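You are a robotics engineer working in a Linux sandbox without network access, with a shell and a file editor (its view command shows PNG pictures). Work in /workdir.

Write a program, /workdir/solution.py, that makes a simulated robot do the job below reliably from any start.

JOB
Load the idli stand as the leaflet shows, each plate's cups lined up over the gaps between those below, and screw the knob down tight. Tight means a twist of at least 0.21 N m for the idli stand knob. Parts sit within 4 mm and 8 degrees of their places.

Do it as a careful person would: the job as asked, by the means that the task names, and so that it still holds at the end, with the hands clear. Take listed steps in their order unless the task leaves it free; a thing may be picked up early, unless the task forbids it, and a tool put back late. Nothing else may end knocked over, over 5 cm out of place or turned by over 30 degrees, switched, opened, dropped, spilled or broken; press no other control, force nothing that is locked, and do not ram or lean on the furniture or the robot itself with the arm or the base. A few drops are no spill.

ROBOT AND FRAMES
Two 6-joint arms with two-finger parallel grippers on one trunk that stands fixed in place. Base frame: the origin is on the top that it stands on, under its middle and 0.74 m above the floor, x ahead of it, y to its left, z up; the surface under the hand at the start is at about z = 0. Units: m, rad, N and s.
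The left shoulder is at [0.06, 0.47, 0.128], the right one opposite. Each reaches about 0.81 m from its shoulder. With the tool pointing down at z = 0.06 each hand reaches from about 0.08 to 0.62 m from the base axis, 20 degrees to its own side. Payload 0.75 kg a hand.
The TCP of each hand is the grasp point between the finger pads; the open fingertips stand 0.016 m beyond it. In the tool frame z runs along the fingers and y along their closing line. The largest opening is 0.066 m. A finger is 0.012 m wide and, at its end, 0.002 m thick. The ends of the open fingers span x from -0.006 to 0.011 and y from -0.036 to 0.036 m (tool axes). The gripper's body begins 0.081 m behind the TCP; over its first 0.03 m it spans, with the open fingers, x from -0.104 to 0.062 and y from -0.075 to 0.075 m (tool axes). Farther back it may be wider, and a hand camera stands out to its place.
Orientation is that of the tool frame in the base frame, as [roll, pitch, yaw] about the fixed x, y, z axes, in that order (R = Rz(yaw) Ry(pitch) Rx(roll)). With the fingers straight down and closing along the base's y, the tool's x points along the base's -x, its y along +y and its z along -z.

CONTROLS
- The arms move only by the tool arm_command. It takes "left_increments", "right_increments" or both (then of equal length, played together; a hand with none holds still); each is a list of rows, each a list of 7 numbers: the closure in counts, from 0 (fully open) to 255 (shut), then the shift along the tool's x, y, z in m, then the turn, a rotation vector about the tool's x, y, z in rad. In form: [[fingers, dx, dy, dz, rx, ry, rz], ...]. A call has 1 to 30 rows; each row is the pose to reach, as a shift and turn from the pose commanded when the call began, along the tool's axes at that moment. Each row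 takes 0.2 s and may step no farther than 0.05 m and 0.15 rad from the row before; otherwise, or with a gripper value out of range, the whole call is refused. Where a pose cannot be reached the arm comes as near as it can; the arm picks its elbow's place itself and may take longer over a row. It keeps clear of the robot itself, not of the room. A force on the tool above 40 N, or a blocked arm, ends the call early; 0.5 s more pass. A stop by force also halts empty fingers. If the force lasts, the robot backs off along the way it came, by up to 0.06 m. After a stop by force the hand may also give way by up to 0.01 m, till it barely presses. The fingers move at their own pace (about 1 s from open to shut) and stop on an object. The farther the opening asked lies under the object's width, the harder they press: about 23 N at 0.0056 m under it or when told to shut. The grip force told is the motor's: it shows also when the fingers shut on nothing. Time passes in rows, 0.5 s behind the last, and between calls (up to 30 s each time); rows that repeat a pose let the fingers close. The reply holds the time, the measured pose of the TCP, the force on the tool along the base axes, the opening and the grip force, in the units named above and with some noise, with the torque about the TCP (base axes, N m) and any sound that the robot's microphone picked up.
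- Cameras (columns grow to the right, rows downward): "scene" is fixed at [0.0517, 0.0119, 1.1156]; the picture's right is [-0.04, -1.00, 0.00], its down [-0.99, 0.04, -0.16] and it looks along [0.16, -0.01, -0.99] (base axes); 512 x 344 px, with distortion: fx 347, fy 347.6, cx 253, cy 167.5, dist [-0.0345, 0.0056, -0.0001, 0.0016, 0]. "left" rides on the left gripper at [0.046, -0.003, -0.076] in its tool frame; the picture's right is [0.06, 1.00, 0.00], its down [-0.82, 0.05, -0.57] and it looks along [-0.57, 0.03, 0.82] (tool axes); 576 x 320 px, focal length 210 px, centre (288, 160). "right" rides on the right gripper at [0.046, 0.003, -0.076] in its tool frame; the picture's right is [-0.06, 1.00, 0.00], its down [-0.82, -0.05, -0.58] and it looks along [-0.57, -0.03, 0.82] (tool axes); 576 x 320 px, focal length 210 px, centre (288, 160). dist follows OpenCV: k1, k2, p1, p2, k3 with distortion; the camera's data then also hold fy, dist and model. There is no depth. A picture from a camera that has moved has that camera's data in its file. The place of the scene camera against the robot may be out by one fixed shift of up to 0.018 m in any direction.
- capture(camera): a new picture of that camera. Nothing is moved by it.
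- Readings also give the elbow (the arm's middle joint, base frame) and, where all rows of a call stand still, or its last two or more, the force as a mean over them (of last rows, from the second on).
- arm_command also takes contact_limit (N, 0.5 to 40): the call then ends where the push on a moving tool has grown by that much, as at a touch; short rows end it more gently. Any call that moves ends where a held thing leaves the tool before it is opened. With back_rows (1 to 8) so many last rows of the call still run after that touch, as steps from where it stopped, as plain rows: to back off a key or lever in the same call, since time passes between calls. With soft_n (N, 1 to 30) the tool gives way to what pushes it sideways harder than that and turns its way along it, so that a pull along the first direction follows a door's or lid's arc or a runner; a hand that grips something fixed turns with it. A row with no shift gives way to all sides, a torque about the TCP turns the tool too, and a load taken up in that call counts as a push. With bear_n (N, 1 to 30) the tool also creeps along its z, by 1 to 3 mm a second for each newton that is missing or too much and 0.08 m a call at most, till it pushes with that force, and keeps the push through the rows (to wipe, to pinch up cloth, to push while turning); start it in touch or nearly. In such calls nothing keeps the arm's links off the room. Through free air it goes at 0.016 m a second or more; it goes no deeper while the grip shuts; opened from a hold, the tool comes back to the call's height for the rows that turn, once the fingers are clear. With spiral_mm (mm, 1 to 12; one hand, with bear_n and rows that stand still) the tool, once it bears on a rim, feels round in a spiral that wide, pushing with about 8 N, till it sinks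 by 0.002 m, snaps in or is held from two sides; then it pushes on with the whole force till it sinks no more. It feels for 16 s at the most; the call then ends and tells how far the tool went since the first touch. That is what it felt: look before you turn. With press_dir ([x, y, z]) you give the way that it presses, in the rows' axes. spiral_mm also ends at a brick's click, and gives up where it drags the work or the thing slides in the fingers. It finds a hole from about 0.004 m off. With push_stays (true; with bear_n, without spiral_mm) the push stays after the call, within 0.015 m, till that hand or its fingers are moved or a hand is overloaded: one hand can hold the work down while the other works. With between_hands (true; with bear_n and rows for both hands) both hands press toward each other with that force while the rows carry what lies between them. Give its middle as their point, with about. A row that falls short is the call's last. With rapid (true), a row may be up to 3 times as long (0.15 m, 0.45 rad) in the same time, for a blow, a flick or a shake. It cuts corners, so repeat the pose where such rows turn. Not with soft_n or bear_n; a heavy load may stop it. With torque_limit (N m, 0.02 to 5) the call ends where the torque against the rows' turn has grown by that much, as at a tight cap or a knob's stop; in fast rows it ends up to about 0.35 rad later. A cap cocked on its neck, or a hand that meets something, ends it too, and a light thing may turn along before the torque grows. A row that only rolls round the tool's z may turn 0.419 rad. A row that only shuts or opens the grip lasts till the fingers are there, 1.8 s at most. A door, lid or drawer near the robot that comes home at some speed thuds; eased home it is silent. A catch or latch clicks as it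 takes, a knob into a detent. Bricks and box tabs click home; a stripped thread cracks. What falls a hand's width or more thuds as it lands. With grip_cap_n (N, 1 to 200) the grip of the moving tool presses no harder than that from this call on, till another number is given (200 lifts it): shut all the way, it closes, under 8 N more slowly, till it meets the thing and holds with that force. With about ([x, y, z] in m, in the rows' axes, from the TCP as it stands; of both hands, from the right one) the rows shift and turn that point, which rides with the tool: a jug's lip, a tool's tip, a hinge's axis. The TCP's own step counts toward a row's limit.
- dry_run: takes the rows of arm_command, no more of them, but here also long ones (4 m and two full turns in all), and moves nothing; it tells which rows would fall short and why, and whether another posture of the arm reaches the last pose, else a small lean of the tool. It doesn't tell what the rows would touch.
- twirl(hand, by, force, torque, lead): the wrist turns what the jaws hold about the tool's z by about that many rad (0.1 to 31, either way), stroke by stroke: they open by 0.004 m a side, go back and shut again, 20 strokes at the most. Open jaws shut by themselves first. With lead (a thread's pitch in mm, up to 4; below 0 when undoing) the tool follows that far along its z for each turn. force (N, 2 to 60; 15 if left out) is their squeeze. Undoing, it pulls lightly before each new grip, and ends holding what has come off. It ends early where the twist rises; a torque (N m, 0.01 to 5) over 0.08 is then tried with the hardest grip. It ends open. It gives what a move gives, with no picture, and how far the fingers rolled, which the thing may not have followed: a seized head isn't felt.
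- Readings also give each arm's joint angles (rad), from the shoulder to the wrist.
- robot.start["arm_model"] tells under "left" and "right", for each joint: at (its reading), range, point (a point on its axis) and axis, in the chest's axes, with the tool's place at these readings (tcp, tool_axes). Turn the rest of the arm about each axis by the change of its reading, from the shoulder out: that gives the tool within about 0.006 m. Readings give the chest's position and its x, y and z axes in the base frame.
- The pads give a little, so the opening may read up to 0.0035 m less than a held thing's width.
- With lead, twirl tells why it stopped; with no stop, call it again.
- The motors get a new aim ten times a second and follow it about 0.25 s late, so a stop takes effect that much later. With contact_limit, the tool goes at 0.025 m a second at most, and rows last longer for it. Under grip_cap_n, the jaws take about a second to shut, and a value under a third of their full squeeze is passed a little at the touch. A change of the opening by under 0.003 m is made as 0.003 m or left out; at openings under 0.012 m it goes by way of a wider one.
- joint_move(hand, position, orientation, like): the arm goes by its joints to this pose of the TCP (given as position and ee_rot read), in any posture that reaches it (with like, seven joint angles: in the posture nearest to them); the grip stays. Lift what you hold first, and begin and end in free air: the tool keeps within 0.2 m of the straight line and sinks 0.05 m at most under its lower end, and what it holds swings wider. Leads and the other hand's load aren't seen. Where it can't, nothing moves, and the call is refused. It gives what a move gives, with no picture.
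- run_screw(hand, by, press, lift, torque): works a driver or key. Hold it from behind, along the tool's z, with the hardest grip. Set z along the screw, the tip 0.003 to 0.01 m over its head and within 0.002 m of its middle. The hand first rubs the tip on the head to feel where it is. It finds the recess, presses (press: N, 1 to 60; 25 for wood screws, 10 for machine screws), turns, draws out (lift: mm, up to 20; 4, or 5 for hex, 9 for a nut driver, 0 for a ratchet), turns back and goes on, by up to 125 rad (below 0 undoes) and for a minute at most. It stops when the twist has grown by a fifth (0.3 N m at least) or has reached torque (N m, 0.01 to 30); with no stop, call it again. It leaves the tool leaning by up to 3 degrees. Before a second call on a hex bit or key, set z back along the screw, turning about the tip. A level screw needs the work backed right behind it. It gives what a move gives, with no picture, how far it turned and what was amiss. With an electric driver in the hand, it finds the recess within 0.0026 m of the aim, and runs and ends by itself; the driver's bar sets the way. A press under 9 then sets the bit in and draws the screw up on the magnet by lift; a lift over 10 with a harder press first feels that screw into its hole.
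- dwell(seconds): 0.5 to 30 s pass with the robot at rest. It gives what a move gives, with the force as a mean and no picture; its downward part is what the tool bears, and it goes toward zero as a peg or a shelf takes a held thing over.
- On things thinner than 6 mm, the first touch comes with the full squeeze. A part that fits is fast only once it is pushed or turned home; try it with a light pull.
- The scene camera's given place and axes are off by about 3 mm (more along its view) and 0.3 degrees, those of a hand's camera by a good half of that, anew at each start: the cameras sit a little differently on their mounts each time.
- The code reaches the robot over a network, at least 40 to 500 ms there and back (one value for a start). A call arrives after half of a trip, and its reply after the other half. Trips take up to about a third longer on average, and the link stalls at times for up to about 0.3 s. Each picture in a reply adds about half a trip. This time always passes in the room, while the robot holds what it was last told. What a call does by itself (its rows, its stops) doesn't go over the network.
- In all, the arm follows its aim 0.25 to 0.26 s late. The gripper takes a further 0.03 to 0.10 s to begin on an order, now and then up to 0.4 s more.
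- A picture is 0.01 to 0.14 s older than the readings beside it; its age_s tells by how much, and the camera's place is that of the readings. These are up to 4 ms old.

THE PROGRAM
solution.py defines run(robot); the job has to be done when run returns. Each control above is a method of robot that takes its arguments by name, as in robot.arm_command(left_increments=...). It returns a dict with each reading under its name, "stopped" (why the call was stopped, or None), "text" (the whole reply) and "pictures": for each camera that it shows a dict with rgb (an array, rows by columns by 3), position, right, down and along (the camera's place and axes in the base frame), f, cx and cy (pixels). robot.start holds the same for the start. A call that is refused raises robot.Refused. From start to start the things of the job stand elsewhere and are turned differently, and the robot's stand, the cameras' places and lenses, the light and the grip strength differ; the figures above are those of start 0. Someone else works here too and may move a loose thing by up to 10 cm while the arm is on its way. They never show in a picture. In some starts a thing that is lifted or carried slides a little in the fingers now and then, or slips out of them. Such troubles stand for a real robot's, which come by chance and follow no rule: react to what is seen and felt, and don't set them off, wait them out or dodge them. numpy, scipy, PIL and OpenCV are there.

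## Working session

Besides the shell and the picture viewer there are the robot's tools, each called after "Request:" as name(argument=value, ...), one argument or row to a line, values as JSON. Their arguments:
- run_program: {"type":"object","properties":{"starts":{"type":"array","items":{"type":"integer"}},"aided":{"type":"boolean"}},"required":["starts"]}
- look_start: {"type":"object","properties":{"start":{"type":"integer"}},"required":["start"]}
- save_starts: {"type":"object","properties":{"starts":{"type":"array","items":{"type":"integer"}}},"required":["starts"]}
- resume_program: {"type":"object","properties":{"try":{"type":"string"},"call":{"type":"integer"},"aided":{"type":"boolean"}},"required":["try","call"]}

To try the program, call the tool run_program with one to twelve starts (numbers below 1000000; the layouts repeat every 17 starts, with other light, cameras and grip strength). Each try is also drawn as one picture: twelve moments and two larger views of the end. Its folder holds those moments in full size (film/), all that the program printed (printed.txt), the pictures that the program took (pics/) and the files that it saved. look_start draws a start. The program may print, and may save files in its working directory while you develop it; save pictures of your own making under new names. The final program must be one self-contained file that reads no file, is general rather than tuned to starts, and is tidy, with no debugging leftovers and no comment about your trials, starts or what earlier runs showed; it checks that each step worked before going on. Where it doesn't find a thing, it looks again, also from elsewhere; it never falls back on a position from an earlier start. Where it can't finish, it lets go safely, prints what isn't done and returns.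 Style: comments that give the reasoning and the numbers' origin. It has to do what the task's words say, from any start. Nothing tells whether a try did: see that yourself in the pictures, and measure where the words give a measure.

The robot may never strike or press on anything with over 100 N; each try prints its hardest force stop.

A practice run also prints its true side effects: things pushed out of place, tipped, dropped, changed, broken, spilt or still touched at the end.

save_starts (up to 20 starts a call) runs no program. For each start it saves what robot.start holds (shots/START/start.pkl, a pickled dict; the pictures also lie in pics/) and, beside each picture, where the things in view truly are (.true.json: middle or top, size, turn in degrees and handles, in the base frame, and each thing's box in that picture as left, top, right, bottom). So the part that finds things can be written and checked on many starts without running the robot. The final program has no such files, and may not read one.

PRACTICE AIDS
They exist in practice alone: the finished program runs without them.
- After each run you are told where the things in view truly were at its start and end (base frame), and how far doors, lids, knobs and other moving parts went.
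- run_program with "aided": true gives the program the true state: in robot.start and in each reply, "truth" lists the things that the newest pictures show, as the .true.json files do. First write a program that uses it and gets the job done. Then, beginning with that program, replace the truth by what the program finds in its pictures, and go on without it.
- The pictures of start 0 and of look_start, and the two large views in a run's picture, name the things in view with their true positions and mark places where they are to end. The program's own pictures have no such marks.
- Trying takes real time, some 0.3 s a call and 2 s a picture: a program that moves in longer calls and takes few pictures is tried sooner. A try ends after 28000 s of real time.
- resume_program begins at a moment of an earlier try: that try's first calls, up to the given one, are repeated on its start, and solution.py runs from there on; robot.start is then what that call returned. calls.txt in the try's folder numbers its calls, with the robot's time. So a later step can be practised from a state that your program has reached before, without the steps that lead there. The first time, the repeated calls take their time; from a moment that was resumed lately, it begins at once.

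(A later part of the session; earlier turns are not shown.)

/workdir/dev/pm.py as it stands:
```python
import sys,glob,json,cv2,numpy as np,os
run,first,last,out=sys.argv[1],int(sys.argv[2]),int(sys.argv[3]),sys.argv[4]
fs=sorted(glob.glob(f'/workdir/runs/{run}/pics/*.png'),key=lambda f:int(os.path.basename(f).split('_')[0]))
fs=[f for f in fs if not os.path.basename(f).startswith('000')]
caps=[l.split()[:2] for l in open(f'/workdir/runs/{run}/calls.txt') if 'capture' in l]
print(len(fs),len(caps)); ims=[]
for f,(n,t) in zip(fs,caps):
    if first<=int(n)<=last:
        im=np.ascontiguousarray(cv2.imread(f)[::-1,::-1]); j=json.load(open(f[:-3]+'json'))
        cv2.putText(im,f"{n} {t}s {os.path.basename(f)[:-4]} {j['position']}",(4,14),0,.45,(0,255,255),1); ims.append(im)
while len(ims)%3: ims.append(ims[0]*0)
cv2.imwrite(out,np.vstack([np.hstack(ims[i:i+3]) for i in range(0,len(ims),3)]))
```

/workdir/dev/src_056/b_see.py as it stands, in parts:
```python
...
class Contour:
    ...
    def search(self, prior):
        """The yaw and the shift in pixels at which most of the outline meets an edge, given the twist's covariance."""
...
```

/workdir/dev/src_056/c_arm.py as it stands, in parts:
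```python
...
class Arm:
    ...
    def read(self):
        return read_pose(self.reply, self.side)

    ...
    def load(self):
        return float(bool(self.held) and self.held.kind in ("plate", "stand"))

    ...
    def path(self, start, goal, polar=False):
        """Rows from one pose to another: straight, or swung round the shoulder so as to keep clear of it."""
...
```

```bash
cd /workdir; r=058_start267; awk '/TAKE 8 /{p=1} p{print} /TAKE 9|SCREW/{if(p)exit}' runs/$r/trace.txt | cut -c1-260 | sed -n '49,100p'; grep -E "^\[50[0-3] .*(STATE|TRUTH)" runs/$r/trace.txt | cut -c1-700; cat dev/stat.py; cat dev/off.py
```

```text
[544 768]  look l dtool [-0.01  0.01 -0.01] seen pl*82 missed 
[544 768]  grip collar d [-0.28  0.32  0.9 ] [-3.56 -9.96 -0.01] support 0.74 n 70 in tool [ 7.77  2.18 18.13] axis [-0.31 -0.04 -0.95] w 24.9 tilt 10.2 <collar [0.317, -0.053] z0.17 y-131.0 t13>
[545 770]   step l z 190.7 miss [-1.12 -0.62 -2.2 ] [ 0.11  0.29 -0.17] F [-12.7  23.8  -8.7] w 24.9 <collar [0.314, -0.056] z0.168 y-131.0 t2>
[546 771]   step l z 186.7 miss [-0.81 -0.86 -2.11] [ 0.2   0.34 -0.26] F [ 10.5 -23.2   8.3] w 24.9 <collar [0.314, -0.056] z0.164 y-131.0 t2>
[547 771]  look l dtool [-0.02 -0.03  0.02] seen pl*68 missed 
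[547 771]  grip collar d [ 0.07  0.2  -0.04] [-0.68 -0.31  0.  ] support 0.59 n 70 in tool [ 7.8   2.39 18.12] axis [-0.3  -0.03 -0.95] w 24.9 tilt 0.7 <collar [0.314, -0.056] z0.164 y-131.0 t2>
[548 772]   step l z 184.7 miss [-0.28  0.48 -0.9 ] [ 0.15  0.19 -0.24] F [-11.2  24.5  -8.9] w 24.9 <collar [0.315, -0.055] z0.163 y-131.0 t2>
[549 774]   step l z 181.7 miss [-0.18  0.45  0.08] [ 0.02 -0.33 -0.14] F [ 12.5 -25.5   9.7] w 24.9 <collar [0.315, -0.055] z0.161 y-131.0 t2>
[550 775]   step l z 178.7 miss [ 0.54 -0.13  3.22] [-0.33 -0.55 -0.22] F [ 0.2 -1.6  7. ] w 24.9 <collar [0.315, -0.056] z0.161 y-131.0 t3>
[551 776]   step l z 178.7 miss [ 0.75 -0.43  3.13] [-0.42 -0.61 -0.22] F [  6.7 -15.9  17.4] w 24.9 <collar [0.316, -0.056] z0.161 y-131.0 t3>
[552 777]   step l z 178.7 miss [ 0.96 -0.42  3.17] [-0.57 -0.38 -0.13] F [-2.9  4.6  5.2] w 24.9 <collar [0.316, -0.056] z0.161 y-131.0 t3>
[553 778]  move l [324.95 -57.82 193.7 ] miss [-0.39  0.66 -3.33] q [-1.12  0.89  0.49  0.03  1.49 -0.1 ] <collar [0.314, -0.055] z0.17 y-131.0 t2>
[554 778]  look l dtool [-0.05 -0.    0.09] seen pl*66 missed 
[554 778]  grip collar d [-0.13  0.09  0.17] [ 0.05  0.05 -0.  ] support 0.53 n 70 in tool [ 7.91  2.39 17.97] axis [-0.31 -0.03 -0.95] w 24.9 tilt 0.4 <collar [0.314, -0.055] z0.17 y-131.0 t2>
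[555 780]   step l z 190.6 miss [-0.14  0.11 -2.35] [ 0.34 -0.01 -0.22] F [  5.6 -12.7   3.7] w 24.9 <collar [0.319, -0.054] z0.168 y-131.0 t2>
[556 781]   step l z 186.6 miss [ 0.58 -0.75 -4.62] [ 0.13 -0.   -0.19] F [ 13.3 -26.9   7.9] w 24.9 <collar [0.319, -0.055] z0.161 y-131.0 t2>
[557 781]  look l dtool [ 0.   -0.01  0.01] seen pl*72 missed 
[557 781]  grip collar d [ 0.01 -0.15 -0.01] [-0.29 -0.54 -0.  ] support 0.56 n 71 in tool [ 7.83  2.26 18.  ] axis [-0.3  -0.03 -0.95] w 24.9 tilt 0.5 <collar [0.319, -0.055] z0.161 y-131.0 t2>
[558 782]   step l z 184.6 miss [-0.32  0.77 -2.27] [ 0.26 -0.04  0.02] F [-12.3  23.5  -9.6] w 24.9 <collar [0.319, -0.053] z0.162 y-131.0 t1>
[559 784]   step l z 184.6 miss [ 0.89  0.21 -0.67] [ 0.26 -0.06 -0.12] F [-11.8  24.3  -9.5] w 24.9 <collar [0.32, -0.053] z0.163 y-131.0 t1>
[560 785]   step l z 184.6 miss [0.69 0.33 1.26] [ 0.06 -0.18 -0.12] F [  7.4 -15.    4.3] w 24.9 <collar [0.32, -0.054] z0.165 y-131.0 t1>
[561 786]   step l z 181.6 miss [ 0.89 -0.19  2.16] [ 0.06 -0.18 -0.1 ] F [ 10.9 -20.3   6.9] w 24.9 <collar [0.32, -0.054] z0.163 y-131.0 t1>
[562 787]   step l z 181.6 miss [ 0.8  -0.02  0.45] [ 0.06 -0.17 -0.08] F [ 14.  -25.1   9.6] w 24.9 <collar [0.32, -0.054] z0.162 y-131.0 t1>
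[563 788]   step l z 178.6 miss [0.72 0.08 3.42] [-0.43 -0.34  0.05] F [ 12.4 -23.7  10.6] w 24.9 <collar [0.32, -0.054] z0.161 y-131.0 t2>
[564 790]   step l z 178.6 miss [0.83 0.08 3.23] [-0.58 -0.43  0.06] F [  7.6 -14.6  18.3] w 24.9 <collar [0.32, -0.054] z0.161 y-130.0 t2>
[565 791]   step l z 178.6 miss [ 0.91 -0.32  3.29] [-0.28 -0.38  0.06] F [-10.5  23.1  -3.7] w 24.9 <collar [0.32, -0.054] z0.161 y-130.0 t2>
[566 792]  move l [329.07 -56.01 193.57] miss [ 0.17 -0.01 -2.98] q [-1.11  0.91  0.44  0.03  1.52 -0.09] <collar [0.319, -0.054] z0.17 y-131.0 t1>
[567 792]  look l dtool [-0.03 -0.02 -0.01] seen pl*68 missed 
[567 792]  grip collar d [0.04 0.02 0.25] [ 0.02 -0.04  0.  ] support 0.54 n 71 in tool [ 7.73  2.29 17.77] axis [-0.29 -0.03 -0.96] w 24.9 tilt 0.4 <collar [0.319, -0.054] z0.17 y-131.0 t1>
[568 794]   step l z 190.3 miss [ 0.18 -0.29 -2.32] [ 0.27 -0.1  -0.1 ] F [-11.9  24.6  -9.1] w 24.9 <collar [0.319, -0.058] z0.168 y-131.0 t1>
[569 795]   step l z 186.3 miss [ 0.49 -0.94 -2.92] [ 0.32 -0.06 -0.07] F [ 11.2 -23.6   7.8] w 24.9 <collar [0.319, -0.059] z0.163 y-131.0 t1>
[570 795]  look l dtool [0.01 0.01 0.  ] seen pl*72 missed 
[570 795]  grip collar d [-0.11  0.08  0.1 ] [ 0.13  0.31 -0.  ] support 0.51 n 70 in tool [ 7.83  2.29 17.62] axis [-0.3  -0.03 -0.95] w 24.9 tilt 0.6 <collar [0.319, -0.059] z0.163 y-131.0 t1>
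[571 796]   step l z 184.2 miss [ 0.31 -0.28 -5.82] [ 0.58  0.15 -0.13] F [ 10.4 -22.7   5.9] w 24.9 <collar [0.319, -0.058] z0.158 y-131.0 t1>
[572 797]   step l z 184.2 miss [ 0.23 -0.27 -4.78] [ 0.28  0.09 -0.14] F [  8.2 -17.8   1.1] w 24.9 <collar [0.319, -0.058] z0.159 y-131.0 t1>
[573 798]   step l z 184.2 miss [ 0.33 -0.03 -0.86] [ 0.13 -0.01 -0.16] F [ 1.1 -2.6 -5.9] w 24.9 <collar [0.319, -0.058] z0.163 y-131.0 t1>
[574 800]   step l z 181.2 miss [-0.17  0.51 -2.48] [ 0.28  0.09 -0.12] F [ 13.6 -29.5   6.4] w 24.9 <collar [0.319, -0.058] z0.158 y-130.0 t1>
[575 801]   step l z 178.2 miss [ 0.34  0.49 -1.48] [ 0.27  0.09 -0.11] F [ 13.9 -28.7   6.7] w 24.9 <collar [0.319, -0.058] z0.156 y-130.0 t1>
[576 802]   step l z 174.2 miss [ 0.55 -0.21  1.75] [ 0.03 -0.06 -0.08] F [ 12.9 -26.7   7.7] w 24.9 <collar [0.319, -0.058] z0.156 y-130.0 t2>
[577 803]   step l z 174.2 miss [ 0.25  0.74 -0.98] [ 0.22  0.07 -0.07] F [ 13.3 -27.3   6.1] w 24.9 <collar [0.319, -0.058] z0.153 y-130.0 t1>
[577 803] SEAT 8
[578 804]   step l z 163.7 miss [ 0.09  0.64 -0.64] [-0.18 -0.17 -0.23] F [ 3.8 -7.3 -3.2] w 24.9 <collar [0.319, -0.057] z0.143 y-131.0 t2>
[579 804]  look l dtool [ 0.01 -0.    0.05] seen st60 pl*71 missed 
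[579 804]  grip collar d [ 0.4  -0.32 -0.9 ] [0.06 0.54 0.  ] support 0.92 n 62 in tool [ 7.63  2.24 18.67] axis [-0.31 -0.03 -0.95] w 24.9 tilt 0.3 <collar [0.319, -0.057] z0.143 y-131.0 t2>
[580 806]   step l z 162.7 miss [ 0.3   0.3  -0.21] [-0.15  0.23  0.28] F [ 13.3 -26.6   5.5] w 24.9 <collar [0.319, -0.058] z0.142 y-130.0 t2>
[581 807]   step l z 160.7 miss [0.27 0.2  1.62] [ 0.07 -0.21  0.32] F [ 10.7 -20.3   4.4] w 24.9 <collar [0.319, -0.058] z0.142 y-130.0 t2>
[582 808]   step l z 160.7 miss [0.19 0.09 0.65] [ 0.05 -0.24 -0.3 ] F [ 12.4 -25.    5.4] w 24.9 <collar [0.319, -0.058] z0.141 y-131.0 t2>
[583 810]  fingers l 0.042 w 42.0 f 0.0
[584 811]  move l [328.7  -59.63 186.51] miss [ 0.45  1.14 -1.39] q [-1.12  0.89  0.5   0.04  1.46 -0.09] 
[585 812]  fingers l 0.066 w 66.0 f 0.1
[586 812]  look l dtool [-0.01  0.01  0.04] seen pl*76 co*87 missed 
[587 814]  move l [329.24 -58.48 225.  ] miss [ 0.9   0.18 -0.43] q [-1.12  1.05  0.08  0.04  1.74 -0.09] 
[503 721] STATE plate* [327.8 -55.6 113.3] 44.1 | plate* [327.5 -55.5  49. ] 44.3 | plate* [328.2 -55.4  81.2] 89.2 | plate* [328.4 -55.7  17.1] 89.6 | stand [327.9 -55.5   0. ] 0.0 | knob [148.9  33.1   0.1] 75.0 | collar [239.9 100.5  -0.1] 0.0 | spacer* [328.1 -55.9  43.8] 30.2 | spacer* [327.7 -55.6 107.6] 15.2 | spacer* [327.9 -55.8  76. ] 0.1 | spacer* [327.9 -55.2  11.8] 15.1
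[503 721] TRUTH stand [0.319, -0.058] 0.0 y1.0 t0 | spacer [0.319, -0.058] 0.044 y16.0 t0 | plate [0.319, -0.057] 0.049 y44.0 t0 | spacer [0.319, -0.058] 0.108 y60.0 t0 | plate [0.32, -0.058] 0.017 y0.0 t0 | spacer [0.319, -0.057] 0.012 y43.0 t0 | plate [0.319, -0.057] 0.113 y44.0 t0 | spacer [0.32, -0.058] 0.076 y1.0 t0 | plate [0.32, -0.057] 0.081 y89.0 t0 | collar [0.231, 0.099] 0.0 y69.0 t0 | knob [0.141, 0.031] 0.0 y83.0 t0
import sys,glob,re
for f in sorted(glob.glob(f'/workdir/runs/{sys.argv[1]}*/trace.txt')):
    L=open(f).read().split('\n'); att=[]; on=False; mis=[]; last=''
    for l in L:
        if 'THREAD' in l: on=True; att.append([l.split()[-1],0])
        elif 'SEAT' in l or 'SCREW' in l or 'MISHAP' in l: on=False
        elif on and ' grip ' in l: att[-1][1]+=1
        if 'TAKE' in l or 'THREAD' in l or 'SEAT' in l or 'SCREW' in l or 'SET_DOWN' in l: last=' '.join(l.split()[2:6])
        if 'MISHAP' in l: mis.append(l.split()[0][1:]+':'+last[:22]+'>'+l.split('MISHAP')[1][1:34])
    tw=[float(l.split()[4]) for l in L if 'STROKE' in l]
    print(f.split('/')[-2],'retries',' '.join(f'L{a}x{(n-1)//2}' for a,n in att if n>3),'| moves',sum('SET_DOWN' in l for l in L),sum('SHIFT_STAND' in l for l in L),'| strokes',len(tw),tw[-2:],mis)
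import pickle,glob,sys
exec(''.join(open(f).read() for f in sorted(glob.glob('/workdir/src/[a-g]_*.py'))))
_w=open('/workdir/dev/wrap.py').read(); exec(_w[_w.index('def restore'):_w.index("hook(Scene,'__init__'")]); ST={}
KIND={'idli stand':'stand','plate spacer':'spacer','filled idli plate':'plate','locking collar':'collar','idli stand knob':'knob'}
np.set_printoptions(precision=3,suppress=True,linewidth=200)
def load(run,tag):
    d=glob.glob(f'/workdir/runs/{run}*')[0]; f=sorted(glob.glob(f'{d}/state_*{tag}*.pkl'))[0]
    return restore(None,open(f,'rb').read()),pickle.load(open(d+'/rec.pkl','rb')),int(f.split('state_')[1][:4])
def views(job,R,lo,hi=10**6):
    out=[]
    for n,(name,kw,o) in enumerate(R):
        if name=='capture' and lo<=n<=hi and kw['camera']!='scene':
            s=kw['camera']; p=dict(o['pictures'][s]); p['rgb']=cv2.imdecode(p['rgb'],1)
            w=next(x[2][s+'_width'] for x in R[n::-1] if isinstance(x[2],dict) and s+'_width' in x[2])
            v=View(p,s,job.world.chains[s],w,0.0); v.rgb=p['rgb']; v.n=n; out.append(v)
    return out
def truth(R):
    T={}
    return [o['truth'] for _,_,o in R if isinstance(o,dict) and o.get('truth')][-1]
def sheet(ims,nc,name='a'):
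    ims=list(ims)
    while len(ims)%nc: ims.append(ims[0]*0)
    cv2.imwrite(f'/workdir/v/{name}.png',np.vstack([np.hstack(ims[i:i+nc]) for i in range(0,len(ims),nc)]))
```

```bash
cd /workdir; python - <<'E'
import cv2,numpy as np
ims=[cv2.imread(f'runs/058_start267/ov/{n:04d}.jpg') for n in (524,527,579,586)]
ims=[cv2.resize(im[130:480,200:680],None,fx=1.7,fy=1.7,interpolation=cv2.INTER_CUBIC) for im in ims]
cv2.imwrite('/tmp/a.png',np.vstack([np.hstack(ims[:2]),np.hstack(ims[2:])]))
E
```

```text
(no output)
```

View /tmp/a.png

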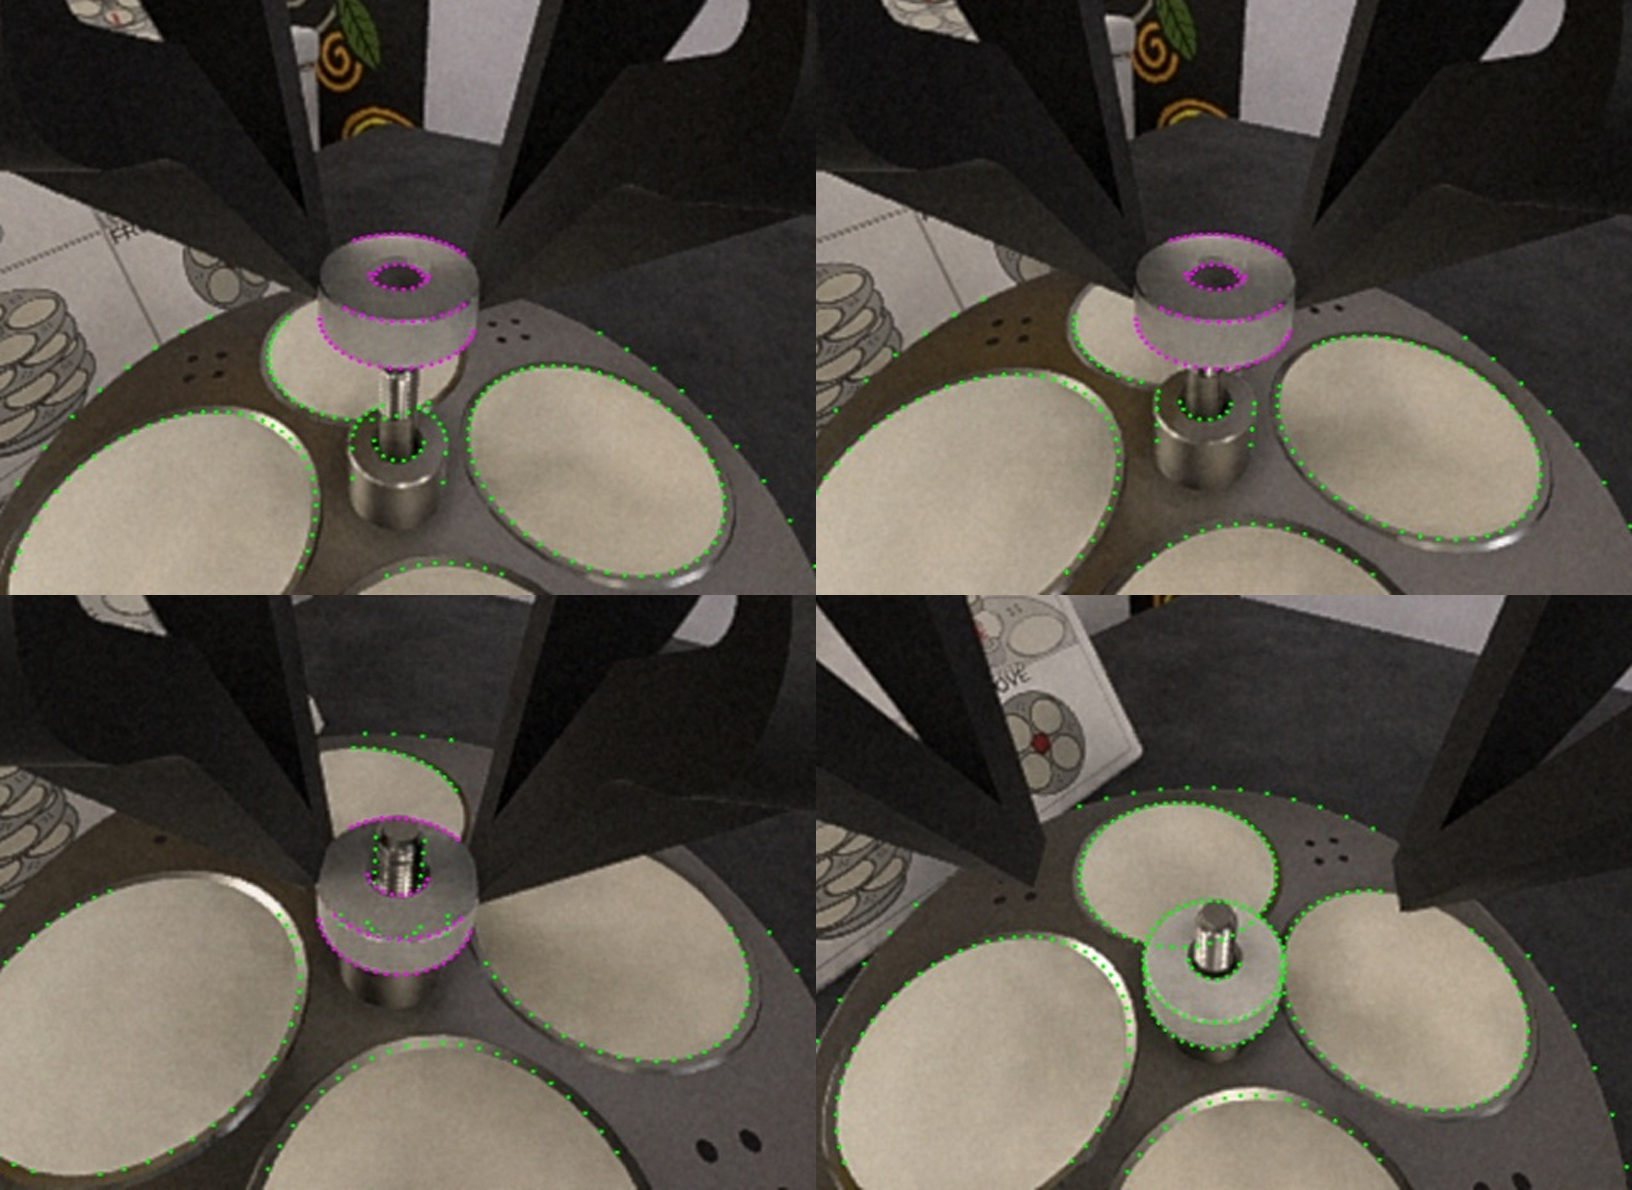

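```bash
cd /workdir; ls -d runs/*/trace.txt | awk -F/ '{print substr($2,1,3)}' | uniq -c | tr '\n' ' '; python dev/stat.py 0[345] 2>/dev/null | cut -c1-70 | grep -E "L[0-9]x" | head -70
```

```text
      1 007       1 008       1 009       1 010       1 011       1 012       1 014       4 015       1 016       1 017       1 018       1 019       1 020       1 021       4 022      12 023       1 024       8 025      12 026      12 027       6 028       6 029       6 030       8 031       1 032      12 033      12 034      12 035       2 036       1 038       1 041       1 042       1 043       1 044       2 049       1 050       1 051       8 052       1 053       1 054       1 055       5 058 031_start60 retries L5x3 | moves 6 1 | strokes 8 [0.059, 0.277] ['268:
031_start64 retries L1x2 | moves 2 1 | strokes 9 [0.071, 0.277] []
031_start77 retries L7x4 | moves 3 1 | strokes 10 [0.06, 0.274] ['75:T
033_start85 retries L6x2 | moves 1 0 | strokes 9 [0.063, 0.266] []
033_start86 retries L0x2 L6x2 | moves 1 1 | strokes 10 [0.137, 0.271] 
033_start87 retries L2x5 L8x7 | moves 1 1 | strokes 9 [0.053, 0.286] [
033_start88 retries L0x4 L2x5 | moves 0 0 | strokes 9 [0.052, 0.271] [
033_start89 retries L9x2 | moves 0 0 | strokes 9 [0.05, 0.291] []
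033_start90 retries L1x5 L7x5 L9x6 | moves 4 0 | strokes 10 [0.135, 0.
033_start91 retries L1x3 L2x3 L3x2 | moves 1 1 | strokes 10 [0.144, 0.
033_start93 retries L3x4 L7x4 | moves 1 0 | strokes 1 [0.024] ['627:SC
033_start94 retries L0x4 L5x4 | moves 0 1 | strokes 9 [0.08, 0.3] []
033_start95 retries L2x2 L8x2 L9x2 | moves 1 2 | strokes 9 [0.049, 0.2
033_start96 retries L7x2 | moves 1 0 | strokes 10 [0.139, 0.309] ['153
034_start100 retries L9x2 | moves 2 1 | strokes 9 [0.063, 0.3] []
034_start101 retries L6x2 L9x2 | moves 1 1 | strokes 9 [0.067, 0.265] 
034_start103 retries L4x4 L7x4 L8x5 | moves 1 3 | strokes 9 [0.077, 0.
034_start104 retries L5x5 L8x6 | moves 1 1 | strokes 9 [0.062, 0.325] 
034_start106 retries L9x2 | moves 0 0 | strokes 9 [0.109, 0.319] ['389
034_start107 retries L7x6 L8x7 | moves 2 0 | strokes 9 [0.054, 0.29] [
034_start109 retries L4x5 | moves 2 1 | strokes 10 [0.071, 0.273] ['17
034_start110 retries L6x5 L7x5 | moves 1 0 | strokes 9 [0.027, 0.282] 
034_start97 retries L8x6 | moves 1 0 | strokes 9 [0.055, 0.32] []
034_start98 retries L2x4 L7x4 | moves 0 1 | strokes 10 [0.187, 0.288] 
034_start99 retries L8x6 | moves 0 0 | strokes 9 [0.065, 0.286] ['420:
035_start111 retries L0x2 L2x2 L5x2 L6x2 L8x2 | moves 0 1 | strokes 9 
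035_start112 retries L2x2 L3x2 | moves 1 1 | strokes 9 [0.052, 0.33] [
035_start113 retries L5x2 | moves 1 0 | strokes 9 [0.049, 0.264] ['351
035_start117 retries L3x5 | moves 1 1 | strokes 10 [0.146, 0.266] ['52
035_start118 retries L1x2 L3x3 L6x2 | moves 1 1 | strokes 10 [0.062, 0
035_start119 retries L6x3 | moves 0 0 | strokes 9 [0.068, 0.297] []
035_start121 retries L3x2 L7x2 L8x5 | moves 1 1 | strokes 9 [0.069, 0.
035_start122 retries L0x7 L2x5 L7x2 | moves 0 0 | strokes 9 [0.089, 0.
049_start236 retries L7x2 | moves 3 1 | strokes 10 [0.108, 0.266] ['36
049_start238 retries L8x5 | moves 0 0 | strokes 9 [0.065, 0.269] []
052_start240 retries L2x3 L8x5 | moves 3 2 | strokes 1 [0.03] ['443:SE
052_start242 retries L3x2 L7x2 | moves 1 0 | strokes 9 [0.049, 0.264] 
052_start243 retries L5x5 | moves 4 1 | strokes 9 [0.042, 0.273] ['36:
052_start244 retries L0x4 | moves 3 1 | strokes 9 [0.046, 0.294] ['563
052_start245 retries L0x2 | moves 2 1 | strokes 9 [0.072, 0.32] ['505:
052_start246 retries L7x2 | moves 2 0 | strokes 9 [0.046, 0.313] ['400
052_start247 retries L0x3 L7x2 | moves 2 3 | strokes 10 [0.119, 0.293]
054_start240 retries L9x2 L9x2 | moves 0 0 | strokes 0 [] ['201:THREAD
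058_start250 retries L5x2 | moves 1 0 | strokes 10 [0.09, 0.273] ['165
058_start266 retries L2x4 | moves 1 0 | strokes 10 [0.071, 0.268] ['34
058_start267 retries L4x5 L6x2 L8x5 | moves 1 0 | strokes 9 [0.064, 0.
058_start269 retries L5x2 L9x7 | moves 2 0 | strokes 9 [0.046, 0.273] 
```

```bash
cd /workdir; cat > dev/aim.py <<'E'
import sys,glob,re,numpy as np,collections
np.set_printoptions(precision=1,suppress=True,linewidth=200)
num=lambda s:np.array([float(x) for x in re.findall(r'-?\d+\.?\d*(?:e-?\d+)?',s)])
R=collections.defaultdict(list)
for pat in sys.argv[1:]:
  for f in sorted(glob.glob(f'/workdir/runs/{pat}*/trace.txt')):
    L=open(f).read().split('\n')
    for i,l in enumerate(L):
        if ' THREAD ' not in l: continue
        lev=int(l.split()[-1]); blk=[]
        for m in L[i+1:]:
            if 'SEAT' in m or 'SCREW' in m or 'MISHAP' in m: break
            blk.append(m)
        mv=[num(re.search(r'move . \[(.*?)\]',m).group(1)) for m in blk if ' move ' in m]
        if len(mv)<2: continue
        h=(mv[1]-mv[0])[:2]; h/=np.linalg.norm(h)
        side=re.search(r'move (.)',[m for m in blk if ' move ' in m][0]).group(1)
        tr=[m for m in L[:i] if 'TRUTH' in m]; nx=[m for m in L[i:] if 'TRUTH' in m]
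        def rod(m):
            g=re.search(r'stand \[(.*?)\]',m); return num(g.group(1))*1e3 if g else None
        if not tr or not nx or rod(tr[-1]) is None or rod(nx[0]) is None: continue
        a,b=rod(tr[-1]),rod(nx[0])
        if np.linalg.norm(a-b)>3: continue
        st=[m for m in blk if ' step ' in m and '<' in m][:4]
        if len(st)<4: continue
        E=[]
        for m,off in zip(st[1:4],(9,5,3)):
            miss=num(re.search(r'miss \[(.*?)\]',m).group(1)); g=re.search(r'<\w+ \[(.*?)\] z(\S+)',m)
            e=num(g.group(1))*1e3-a-miss[:2]
            E.append([e@h,h[0]*e[1]-h[1]*e[0],float(g.group(2))*1e3-(162-12*(lev%2 and lev<8)+off+miss[2])])
        n=sum(' grip ' in m for m in blk)
        R[lev].append((np.mean(E,0),side,(n-1)//2,f.split('/')[-2],np.linalg.norm(a-[60,470 if side=='l' else -470])))
for lev in sorted(R):
    for side in 'lr':
        X=[r for r in R[lev] if r[1]==side]
        if X: A=np.array([r[0] for r in X]); print(lev,side,len(X),'along/across/z median',np.median(A,0),'sd',A.std(0),'first try %.2f'%np.mean([r[2]<=1 for r in X]))
for r in sorted(R[8],key=lambda r:r[4]): print(r[0],r[1],r[2],r[3],'%.0f'%r[4]) if r[2]>1 or abs(r[0][0])>2 else 0
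E
python dev/aim.py 033 034 035 049 052 058
```

```text
0 l 28 along/across/z median [-0.6 -0.1  0.2] sd [1.4 1.6 1.1] first try 0.71
0 r 23 along/across/z median [-0.4 -0.2  0.1] sd [0.9 0.5 0.4] first try 1.00
1 l 19 along/across/z median [-0.3 -0.2 -1.8] sd [1.1 1.  1.4] first try 1.00
1 r 31 along/across/z median [ 0.1 -0.2 -0.7] sd [0.7 0.5 0.8] first try 0.94
2 l 32 along/across/z median [-0.2 -0.2 -0.2] sd [1.2 1.4 1.1] first try 0.75
2 r 19 along/across/z median [-0.1  0.   0.2] sd [1.2 0.6 0.6] first try 0.89
3 l 32 along/across/z median [-0.4 -0.1 -1.4] sd [1.5 1.2 1. ] first try 0.84
3 r 18 along/across/z median [ 0.2 -0.3 -1. ] sd [0.9 0.8 0.9] first try 0.89
4 l 12 along/across/z median [-1.1  1.3 -0.9] sd [1.1 1.2 0.5] first try 0.83
4 r 39 along/across/z median [0.2 0.  0.1] sd [0.8 0.7 0.6] first try 0.97
5 l 23 along/across/z median [-0.7 -0.3 -1.7] sd [1.5 1.4 1.4] first try 0.83
5 r 28 along/across/z median [ 0.6  0.1 -1. ] sd [0.8 0.5 0.9] first try 0.89
6 l 19 along/across/z median [-0.   0.8 -0.6] sd [1.4 1.5 0.8] first try 0.68
6 r 30 along/across/z median [ 0.8  0.1 -0.1] sd [1.  0.7 0.4] first try 0.93
7 l 28 along/across/z median [-0.6  0.3 -1.2] sd [1.1 1.1 0.8] first try 0.82
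7 r 23 along/across/z median [ 0.6  0.1 -1.1] sd [1.  0.7 0.9] first try 0.65
8 l 30 along/across/z median [-1.8  0.4  0.2] sd [1.5 1.3 0.8] first try 0.60
8 r 20 along/across/z median [-0.8 -0.1  0.6] sd [0.8 0.7 0.6] first try 1.00
9 l 4 along/across/z median [-0.1  2.  -0.2] sd [0.6 1.5 0.6] first try 0.75
9 r 17 along/across/z median [-0.   0.1 -0.2] sd [0.9 0.6 1.1] first try 0.94
[-3.7  1.1 -0.1] l 1 052_start243 438
[-3.4  0.2 -0.4] l 7 034_start107 471
[-3.5 -1.1  0.4] l 5 049_start238 489
[-2.5 -0.7 -1.6] l 5 035_start121 505
[-3.2  0.7 -1. ] l 7 033_start87 506
[-3.6 -1.4  1. ] l 1 058_start269 509
[-1.9  1.3 -0.2] l 6 034_start104 509
[0.9 2.  0.3] l 2 035_start111 511
[-2.7  1.8 -0.9] l 6 034_start99 512
[-3.5  1.  -0.3] l 1 033_start85 531
[-2.4 -0.4  1.1] l 5 052_start240 567
[-3.4  0.6 -0.4] l 2 033_start95 572
[-1.3  2.8 -0.3] l 5 034_start103 576
[-2.8  0.7  0.2] l 1 035_start114 585
[-3.5  1.3 -0.1] l 6 034_start97 587
[-3.7 -0.6 -0.4] l 5 058_start267 588
```

```bash
cd /workdir; python - <<'E'
import json,glob,os,numpy as np
for run in ('057_start264','057_start269','057_start266'):
    C=[l.split() for l in open(f'/workdir/runs/{run}/calls.txt')]
    fs=sorted(glob.glob(f'/workdir/runs/{run}/pics/*.json'),key=lambda f:int(os.path.basename(f).split('_')[0]))
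    fs=[f for f in fs if not os.path.basename(f).startswith('000')]
    caps=[c for c in C if 'capture' in c]
    print(run,'JM',[c[0] for c in C if 'joint_move' in c])
    out=[]
    for f,c in zip(fs,caps):
        j=json.load(open(f)); p=j['position']
        if 'left' in f and abs(p[0]-.15)<.02 and abs(p[1]-.43)<.02 and abs(p[2]-.377)<.02: out.append(c[0])
        if 'dist' in j: print('dist',f)
    print(' surveys at',out)
E
```

```text
057_start264 JM ['1', '2']
 surveys at ['6', '108', '134', '167']
057_start269 JM ['1', '2', '310', '929']
 surveys at ['6', '317', '935']
057_start266 JM ['1', '2', '518', '566']
 surveys at ['6', '119', '524', '573', '735', '788']
```

```bash
cd /workdir; python dev/pm.py 057_start264 62 104 /tmp/a.png; python dev/pm.py 057_start269 900 932 /tmp/b.png; sed -n 905,935p runs/057_start269/calls.txt | tr '\n' ';'
```

```text
230 230
204 204
905 1258.9 s capture;906 1260.4 s arm_command;907 1261.6 s arm_command;908 1262.8 s arm_command;909 1264.4 s arm_command;910 1265.2 s arm_command;911 1266.6 s arm_command;912 1267.8 s arm_command;913 1267.9 s capture;914 1269.2 s arm_command;915 1269.3 s capture;916 1270.6 s arm_command;917 1270.7 s capture;918 1272.0 s arm_command;919 1272.1 s capture;920 1273.4 s arm_command;921 1273.5 s capture;922 1274.8 s arm_command;923 1274.9 s capture;924 1276.2 s arm_command;925 1276.3 s capture;926 1277.6 s arm_command;927 1277.7 s capture;928 1279.1 s arm_command;929 1279.9 s joint_move;930 1281.8 s arm_command;931 1283.4 s arm_command;932 1284.6 s arm_command;933 1290.2 s arm_command;934 1294.4 s arm_command;935 1294.5 s capture;
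```

View /tmp/a.png

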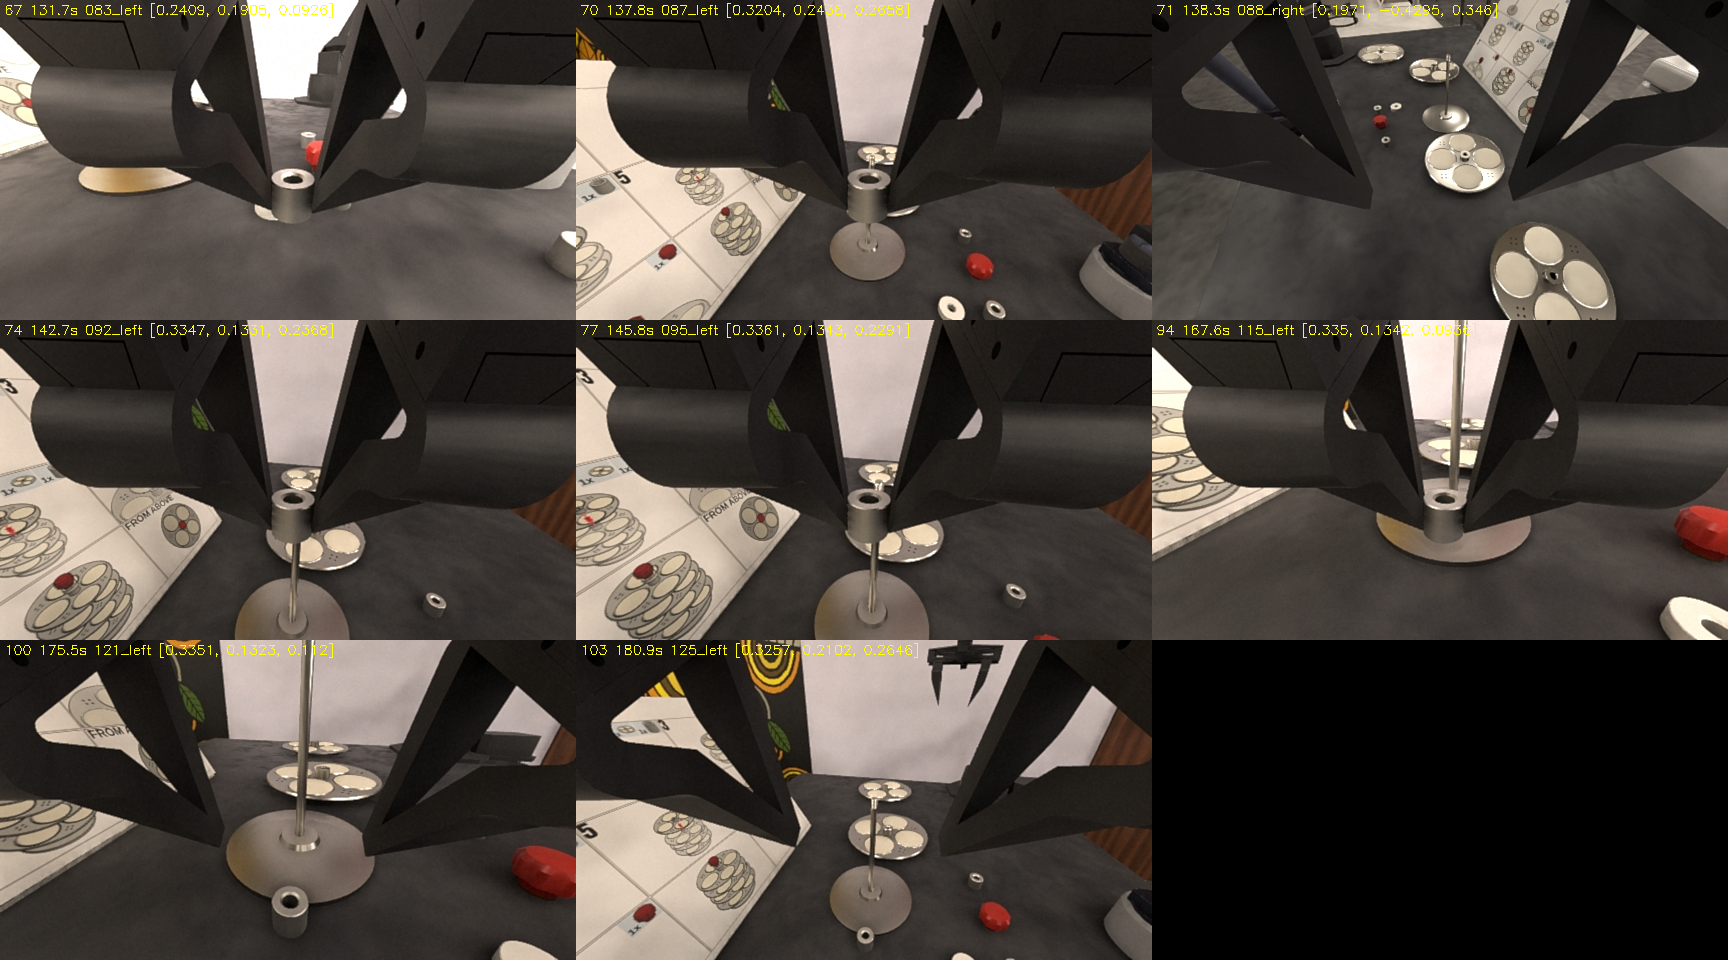

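View /tmp/b.png

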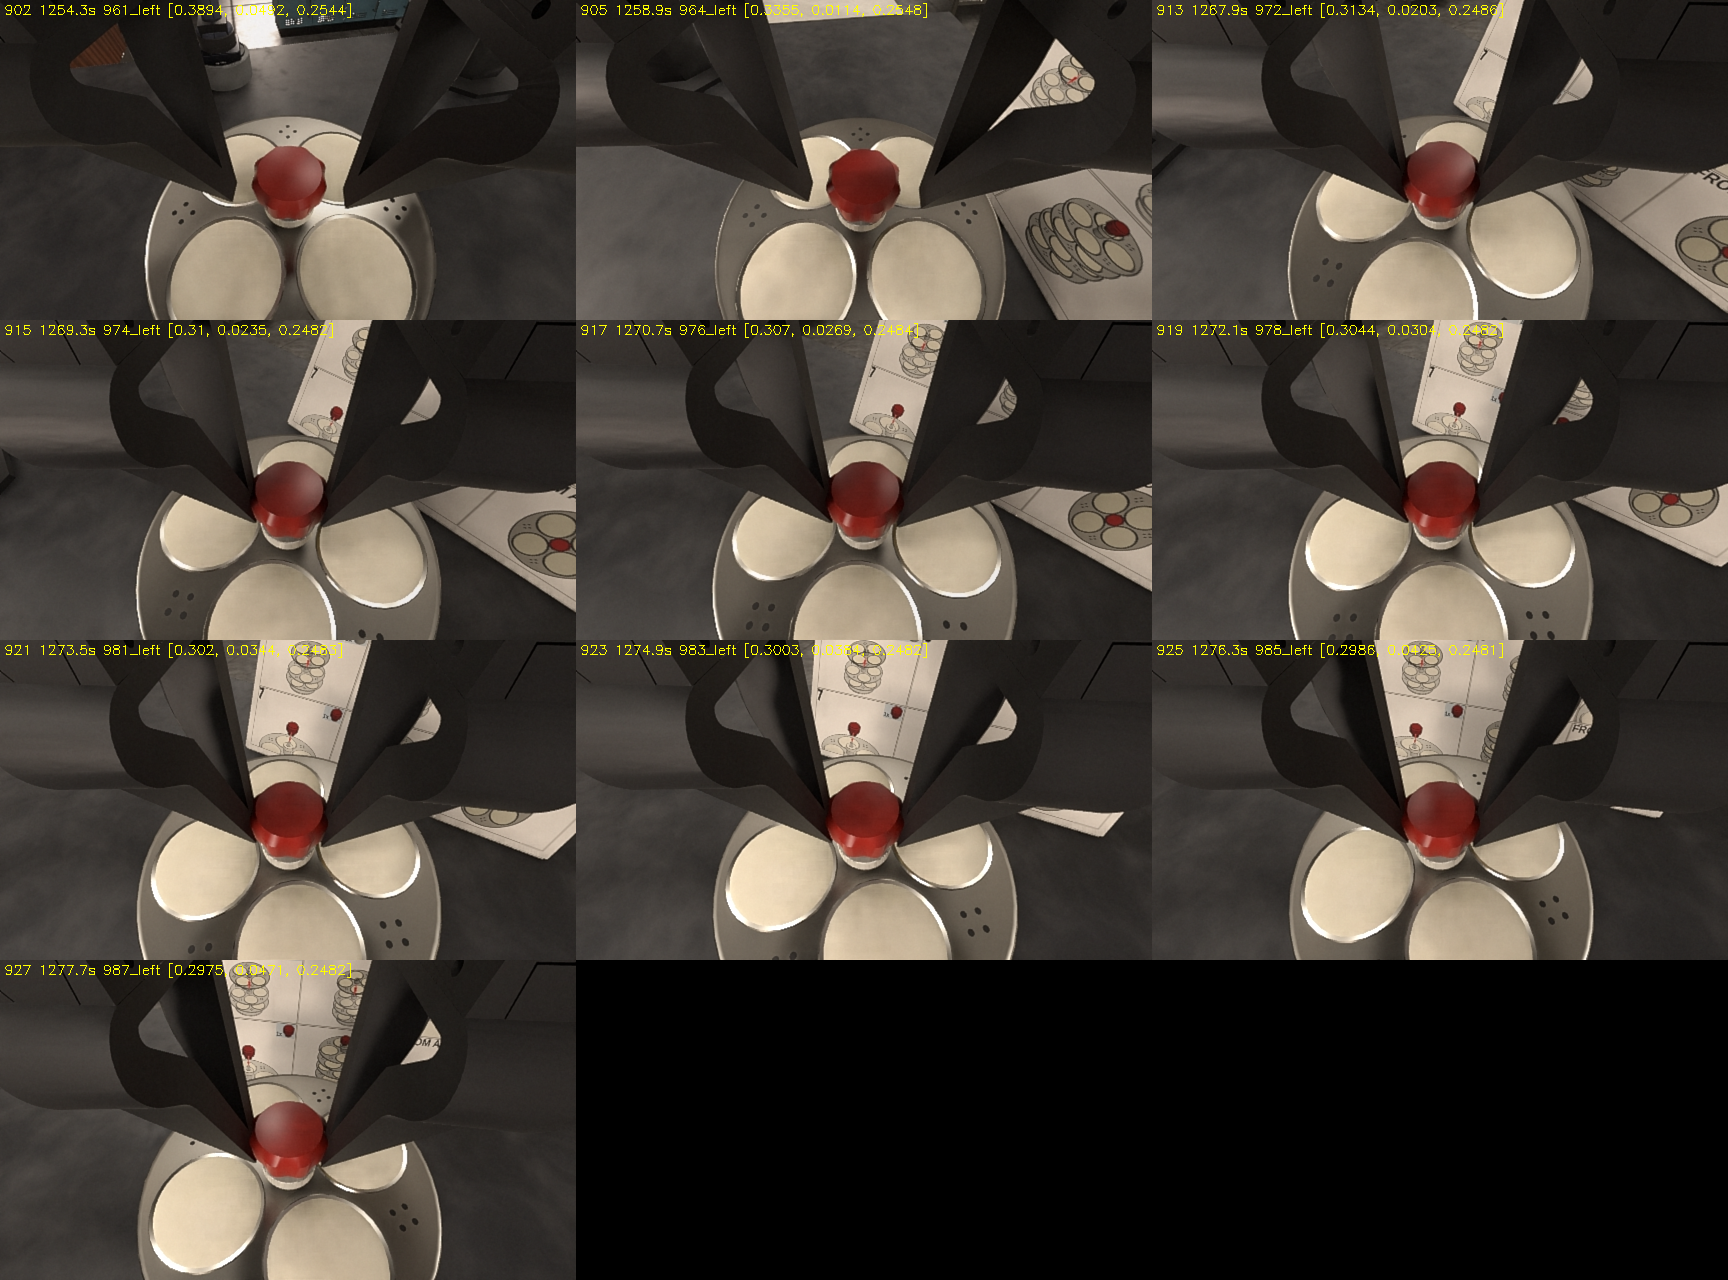

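```bash
cd /workdir; cat > dev/seen.py <<'E'
import sys,glob,re,collections
T=collections.defaultdict(collections.Counter); S=collections.defaultdict(collections.Counter); bad=[]
for pat in sys.argv[1:]:
  for f in sorted(glob.glob(f'/workdir/runs/{pat}*/trace.txt')):
    L=open(f).read().split('\n'); mode=None
    for i,l in enumerate(L):
        if ' THREAD ' in l: mode='T'; lev=int(l.split()[-1]); k=0
        elif ' SEAT ' in l: mode='S'; lev=int(l.split()[-1]); k=0
        elif any(w in l for w in('MISHAP','SCREW',' fingers ')): mode=None
        elif mode and ' look ' in l:
            seen,miss=l.split('seen')[1].split('missed')
            def st(x): return 'S' if x in seen else 'M' if x in miss else '-'
            code='st'+st('st')+' pl'+st('pl*')
            k+=1
            if mode=='T' and k in(2,3): T[lev,k][code]+=1
            if mode=='S': S[lev][code]+=1
            key='pl*' if lev>1 else 'st'
            if (lev%2==0 or lev==9) and (mode=='S' or k>1) and key not in seen: bad.append((f.split('/')[-2],mode,lev,k,l.split()[0],l.split('seen')[1]))
for k in sorted(T): print('T',k,dict(T[k]))
for k in sorted(S): print('S',k,dict(S[k]))
for b in bad[:40]: print(b)
print(len(bad))
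E
python dev/seen.py 033 034 035 049 052 058
```

```text
T (0, 2) {'stS pl-': 51}
T (0, 3) {'stS pl-': 51}
T (1, 2) {'st- pl-': 51}
T (1, 3) {'st- pl-': 51}
T (2, 2) {'stS pl-': 51}
T (2, 3) {'stS pl-': 51}
T (3, 2) {'st- pl-': 51}
T (3, 3) {'st- pl-': 51}
T (4, 2) {'stS plS': 18, 'stS pl-': 33}
T (4, 3) {'stS plS': 43, 'stS pl-': 8}
T (5, 2) {'st- pl-': 51}
T (5, 3) {'st- pl-': 51}
T (6, 2) {'stS plS': 51}
T (6, 3) {'stS plS': 51}
T (7, 2) {'st- pl-': 51}
T (7, 3) {'st- pl-': 51}
T (8, 2) {'st- plS': 45, 'stS plS': 7}
T (8, 3) {'st- plS': 49, 'stM plS': 2, 'stS plS': 1}
T (9, 2) {'st- plS': 51}
T (9, 3) {'st- plS': 51}
S 0 {'stS pl-': 51}
S 1 {'stS pl-': 52}
S 2 {'stS plS': 51}
S 3 {'stS pl-': 51}
S 4 {'stS plS': 51}
S 5 {'stS pl-': 50, 'stM pl-': 1}
S 6 {'stS plS': 51}
S 7 {'stS pl-': 45, 'stM pl-': 7}
S 8 {'stS plS': 43, 'stM plS': 8}
('033_start85', 'T', 2, 2, '[185', ' kn87 st79 missed ')
('033_start85', 'T', 2, 3, '[188', ' kn88 st84 missed ')
('033_start86', 'T', 2, 2, '[233', ' co100 pl84 st92 missed ')
('033_start86', 'T', 2, 3, '[236', ' co100 pl82 st96 missed ')
('033_start86', 'T', 4, 2, '[339', ' co100 st95 missed ')
('033_start87', 'T', 2, 2, '[213', ' st81 missed ')
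('033_start87', 'T', 2, 3, '[216', ' st93 missed ')
('033_start87', 'T', 2, 4, '[231', ' st92 missed ')
('033_start87', 'T', 2, 5, '[234', ' st95 missed ')
('033_start87', 'T', 2, 6, '[246', ' st90 missed ')
('033_start87', 'T', 2, 7, '[249', ' st95 missed ')
('033_start87', 'T', 2, 8, '[261', ' st91 missed ')
('033_start87', 'T', 2, 9, '[264', ' st93 missed ')
('033_start87', 'T', 2, 10, '[271', ' st92 missed ')
('033_start87', 'T', 2, 11, '[274', ' st90 missed ')
('033_start87', 'T', 4, 2, '[370', ' st91 missed ')
('033_start88', 'T', 2, 2, '[193', ' kn95 pl89 sp78 st68 missed ')
('033_start88', 'T', 2, 3, '[196', ' kn95 sp100 st71 missed ')
('033_start88', 'T', 2, 4, '[203', ' kn95 sp100 st74 missed ')
('033_start88', 'T', 2, 5, '[206', ' kn100 sp100 st83 missed ')
('033_start88', 'T', 2, 6, '[214', ' kn95 sp100 st78 missed ')
('033_start88', 'T', 2, 7, '[217', ' kn100 sp88 st85 missed ')
('033_start88', 'T', 2, 8, '[225', ' kn95 pl83 st82 missed ')
('033_start88', 'T', 2, 9, '[228', ' kn95 pl81 st80 missed ')
('033_start88', 'T', 2, 10, '[237', ' kn95 pl84 st62 missed ')
('033_start88', 'T', 2, 11, '[240', ' kn95 pl82 st76 missed ')
('033_start89', 'T', 2, 2, '[158', ' sp82 pl86 st74 missed ')
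('033_start89', 'T', 2, 3, '[161', ' sp82 pl80 st86 missed ')
('033_start90', 'T', 2, 2, '[340', ' sp100 sp70 pl88 st88 missed ')
('033_start90', 'T', 2, 3, '[343', ' sp100 sp100 st87 missed ')
('033_start91', 'T', 2, 2, '[232', ' sp100 sp100 st59 missed ')
('033_start91', 'T', 2, 3, '[235', ' sp100 sp100 st62 missed ')
('033_start91', 'T', 2, 4, '[242', ' sp90 sp100 st85 missed ')
('033_start91', 'T', 2, 5, '[245', ' sp90 sp100 st92 missed ')
('033_start91', 'T', 2, 6, '[252', ' sp100 sp100 st84 missed ')
('033_start91', 'T', 2, 7, '[255', ' sp100 sp100 st72 missed ')
('033_start92', 'T', 2, 2, '[283', ' pl84 st89 missed ')
('033_start92', 'T', 2, 3, '[286', ' pl84 st83 missed ')
('033_start92', 'T', 4, 2, '[388', ' st91 missed ')
('033_start93', 'T', 2, 2, '[177', ' pl57 st82 missed ')
198
```

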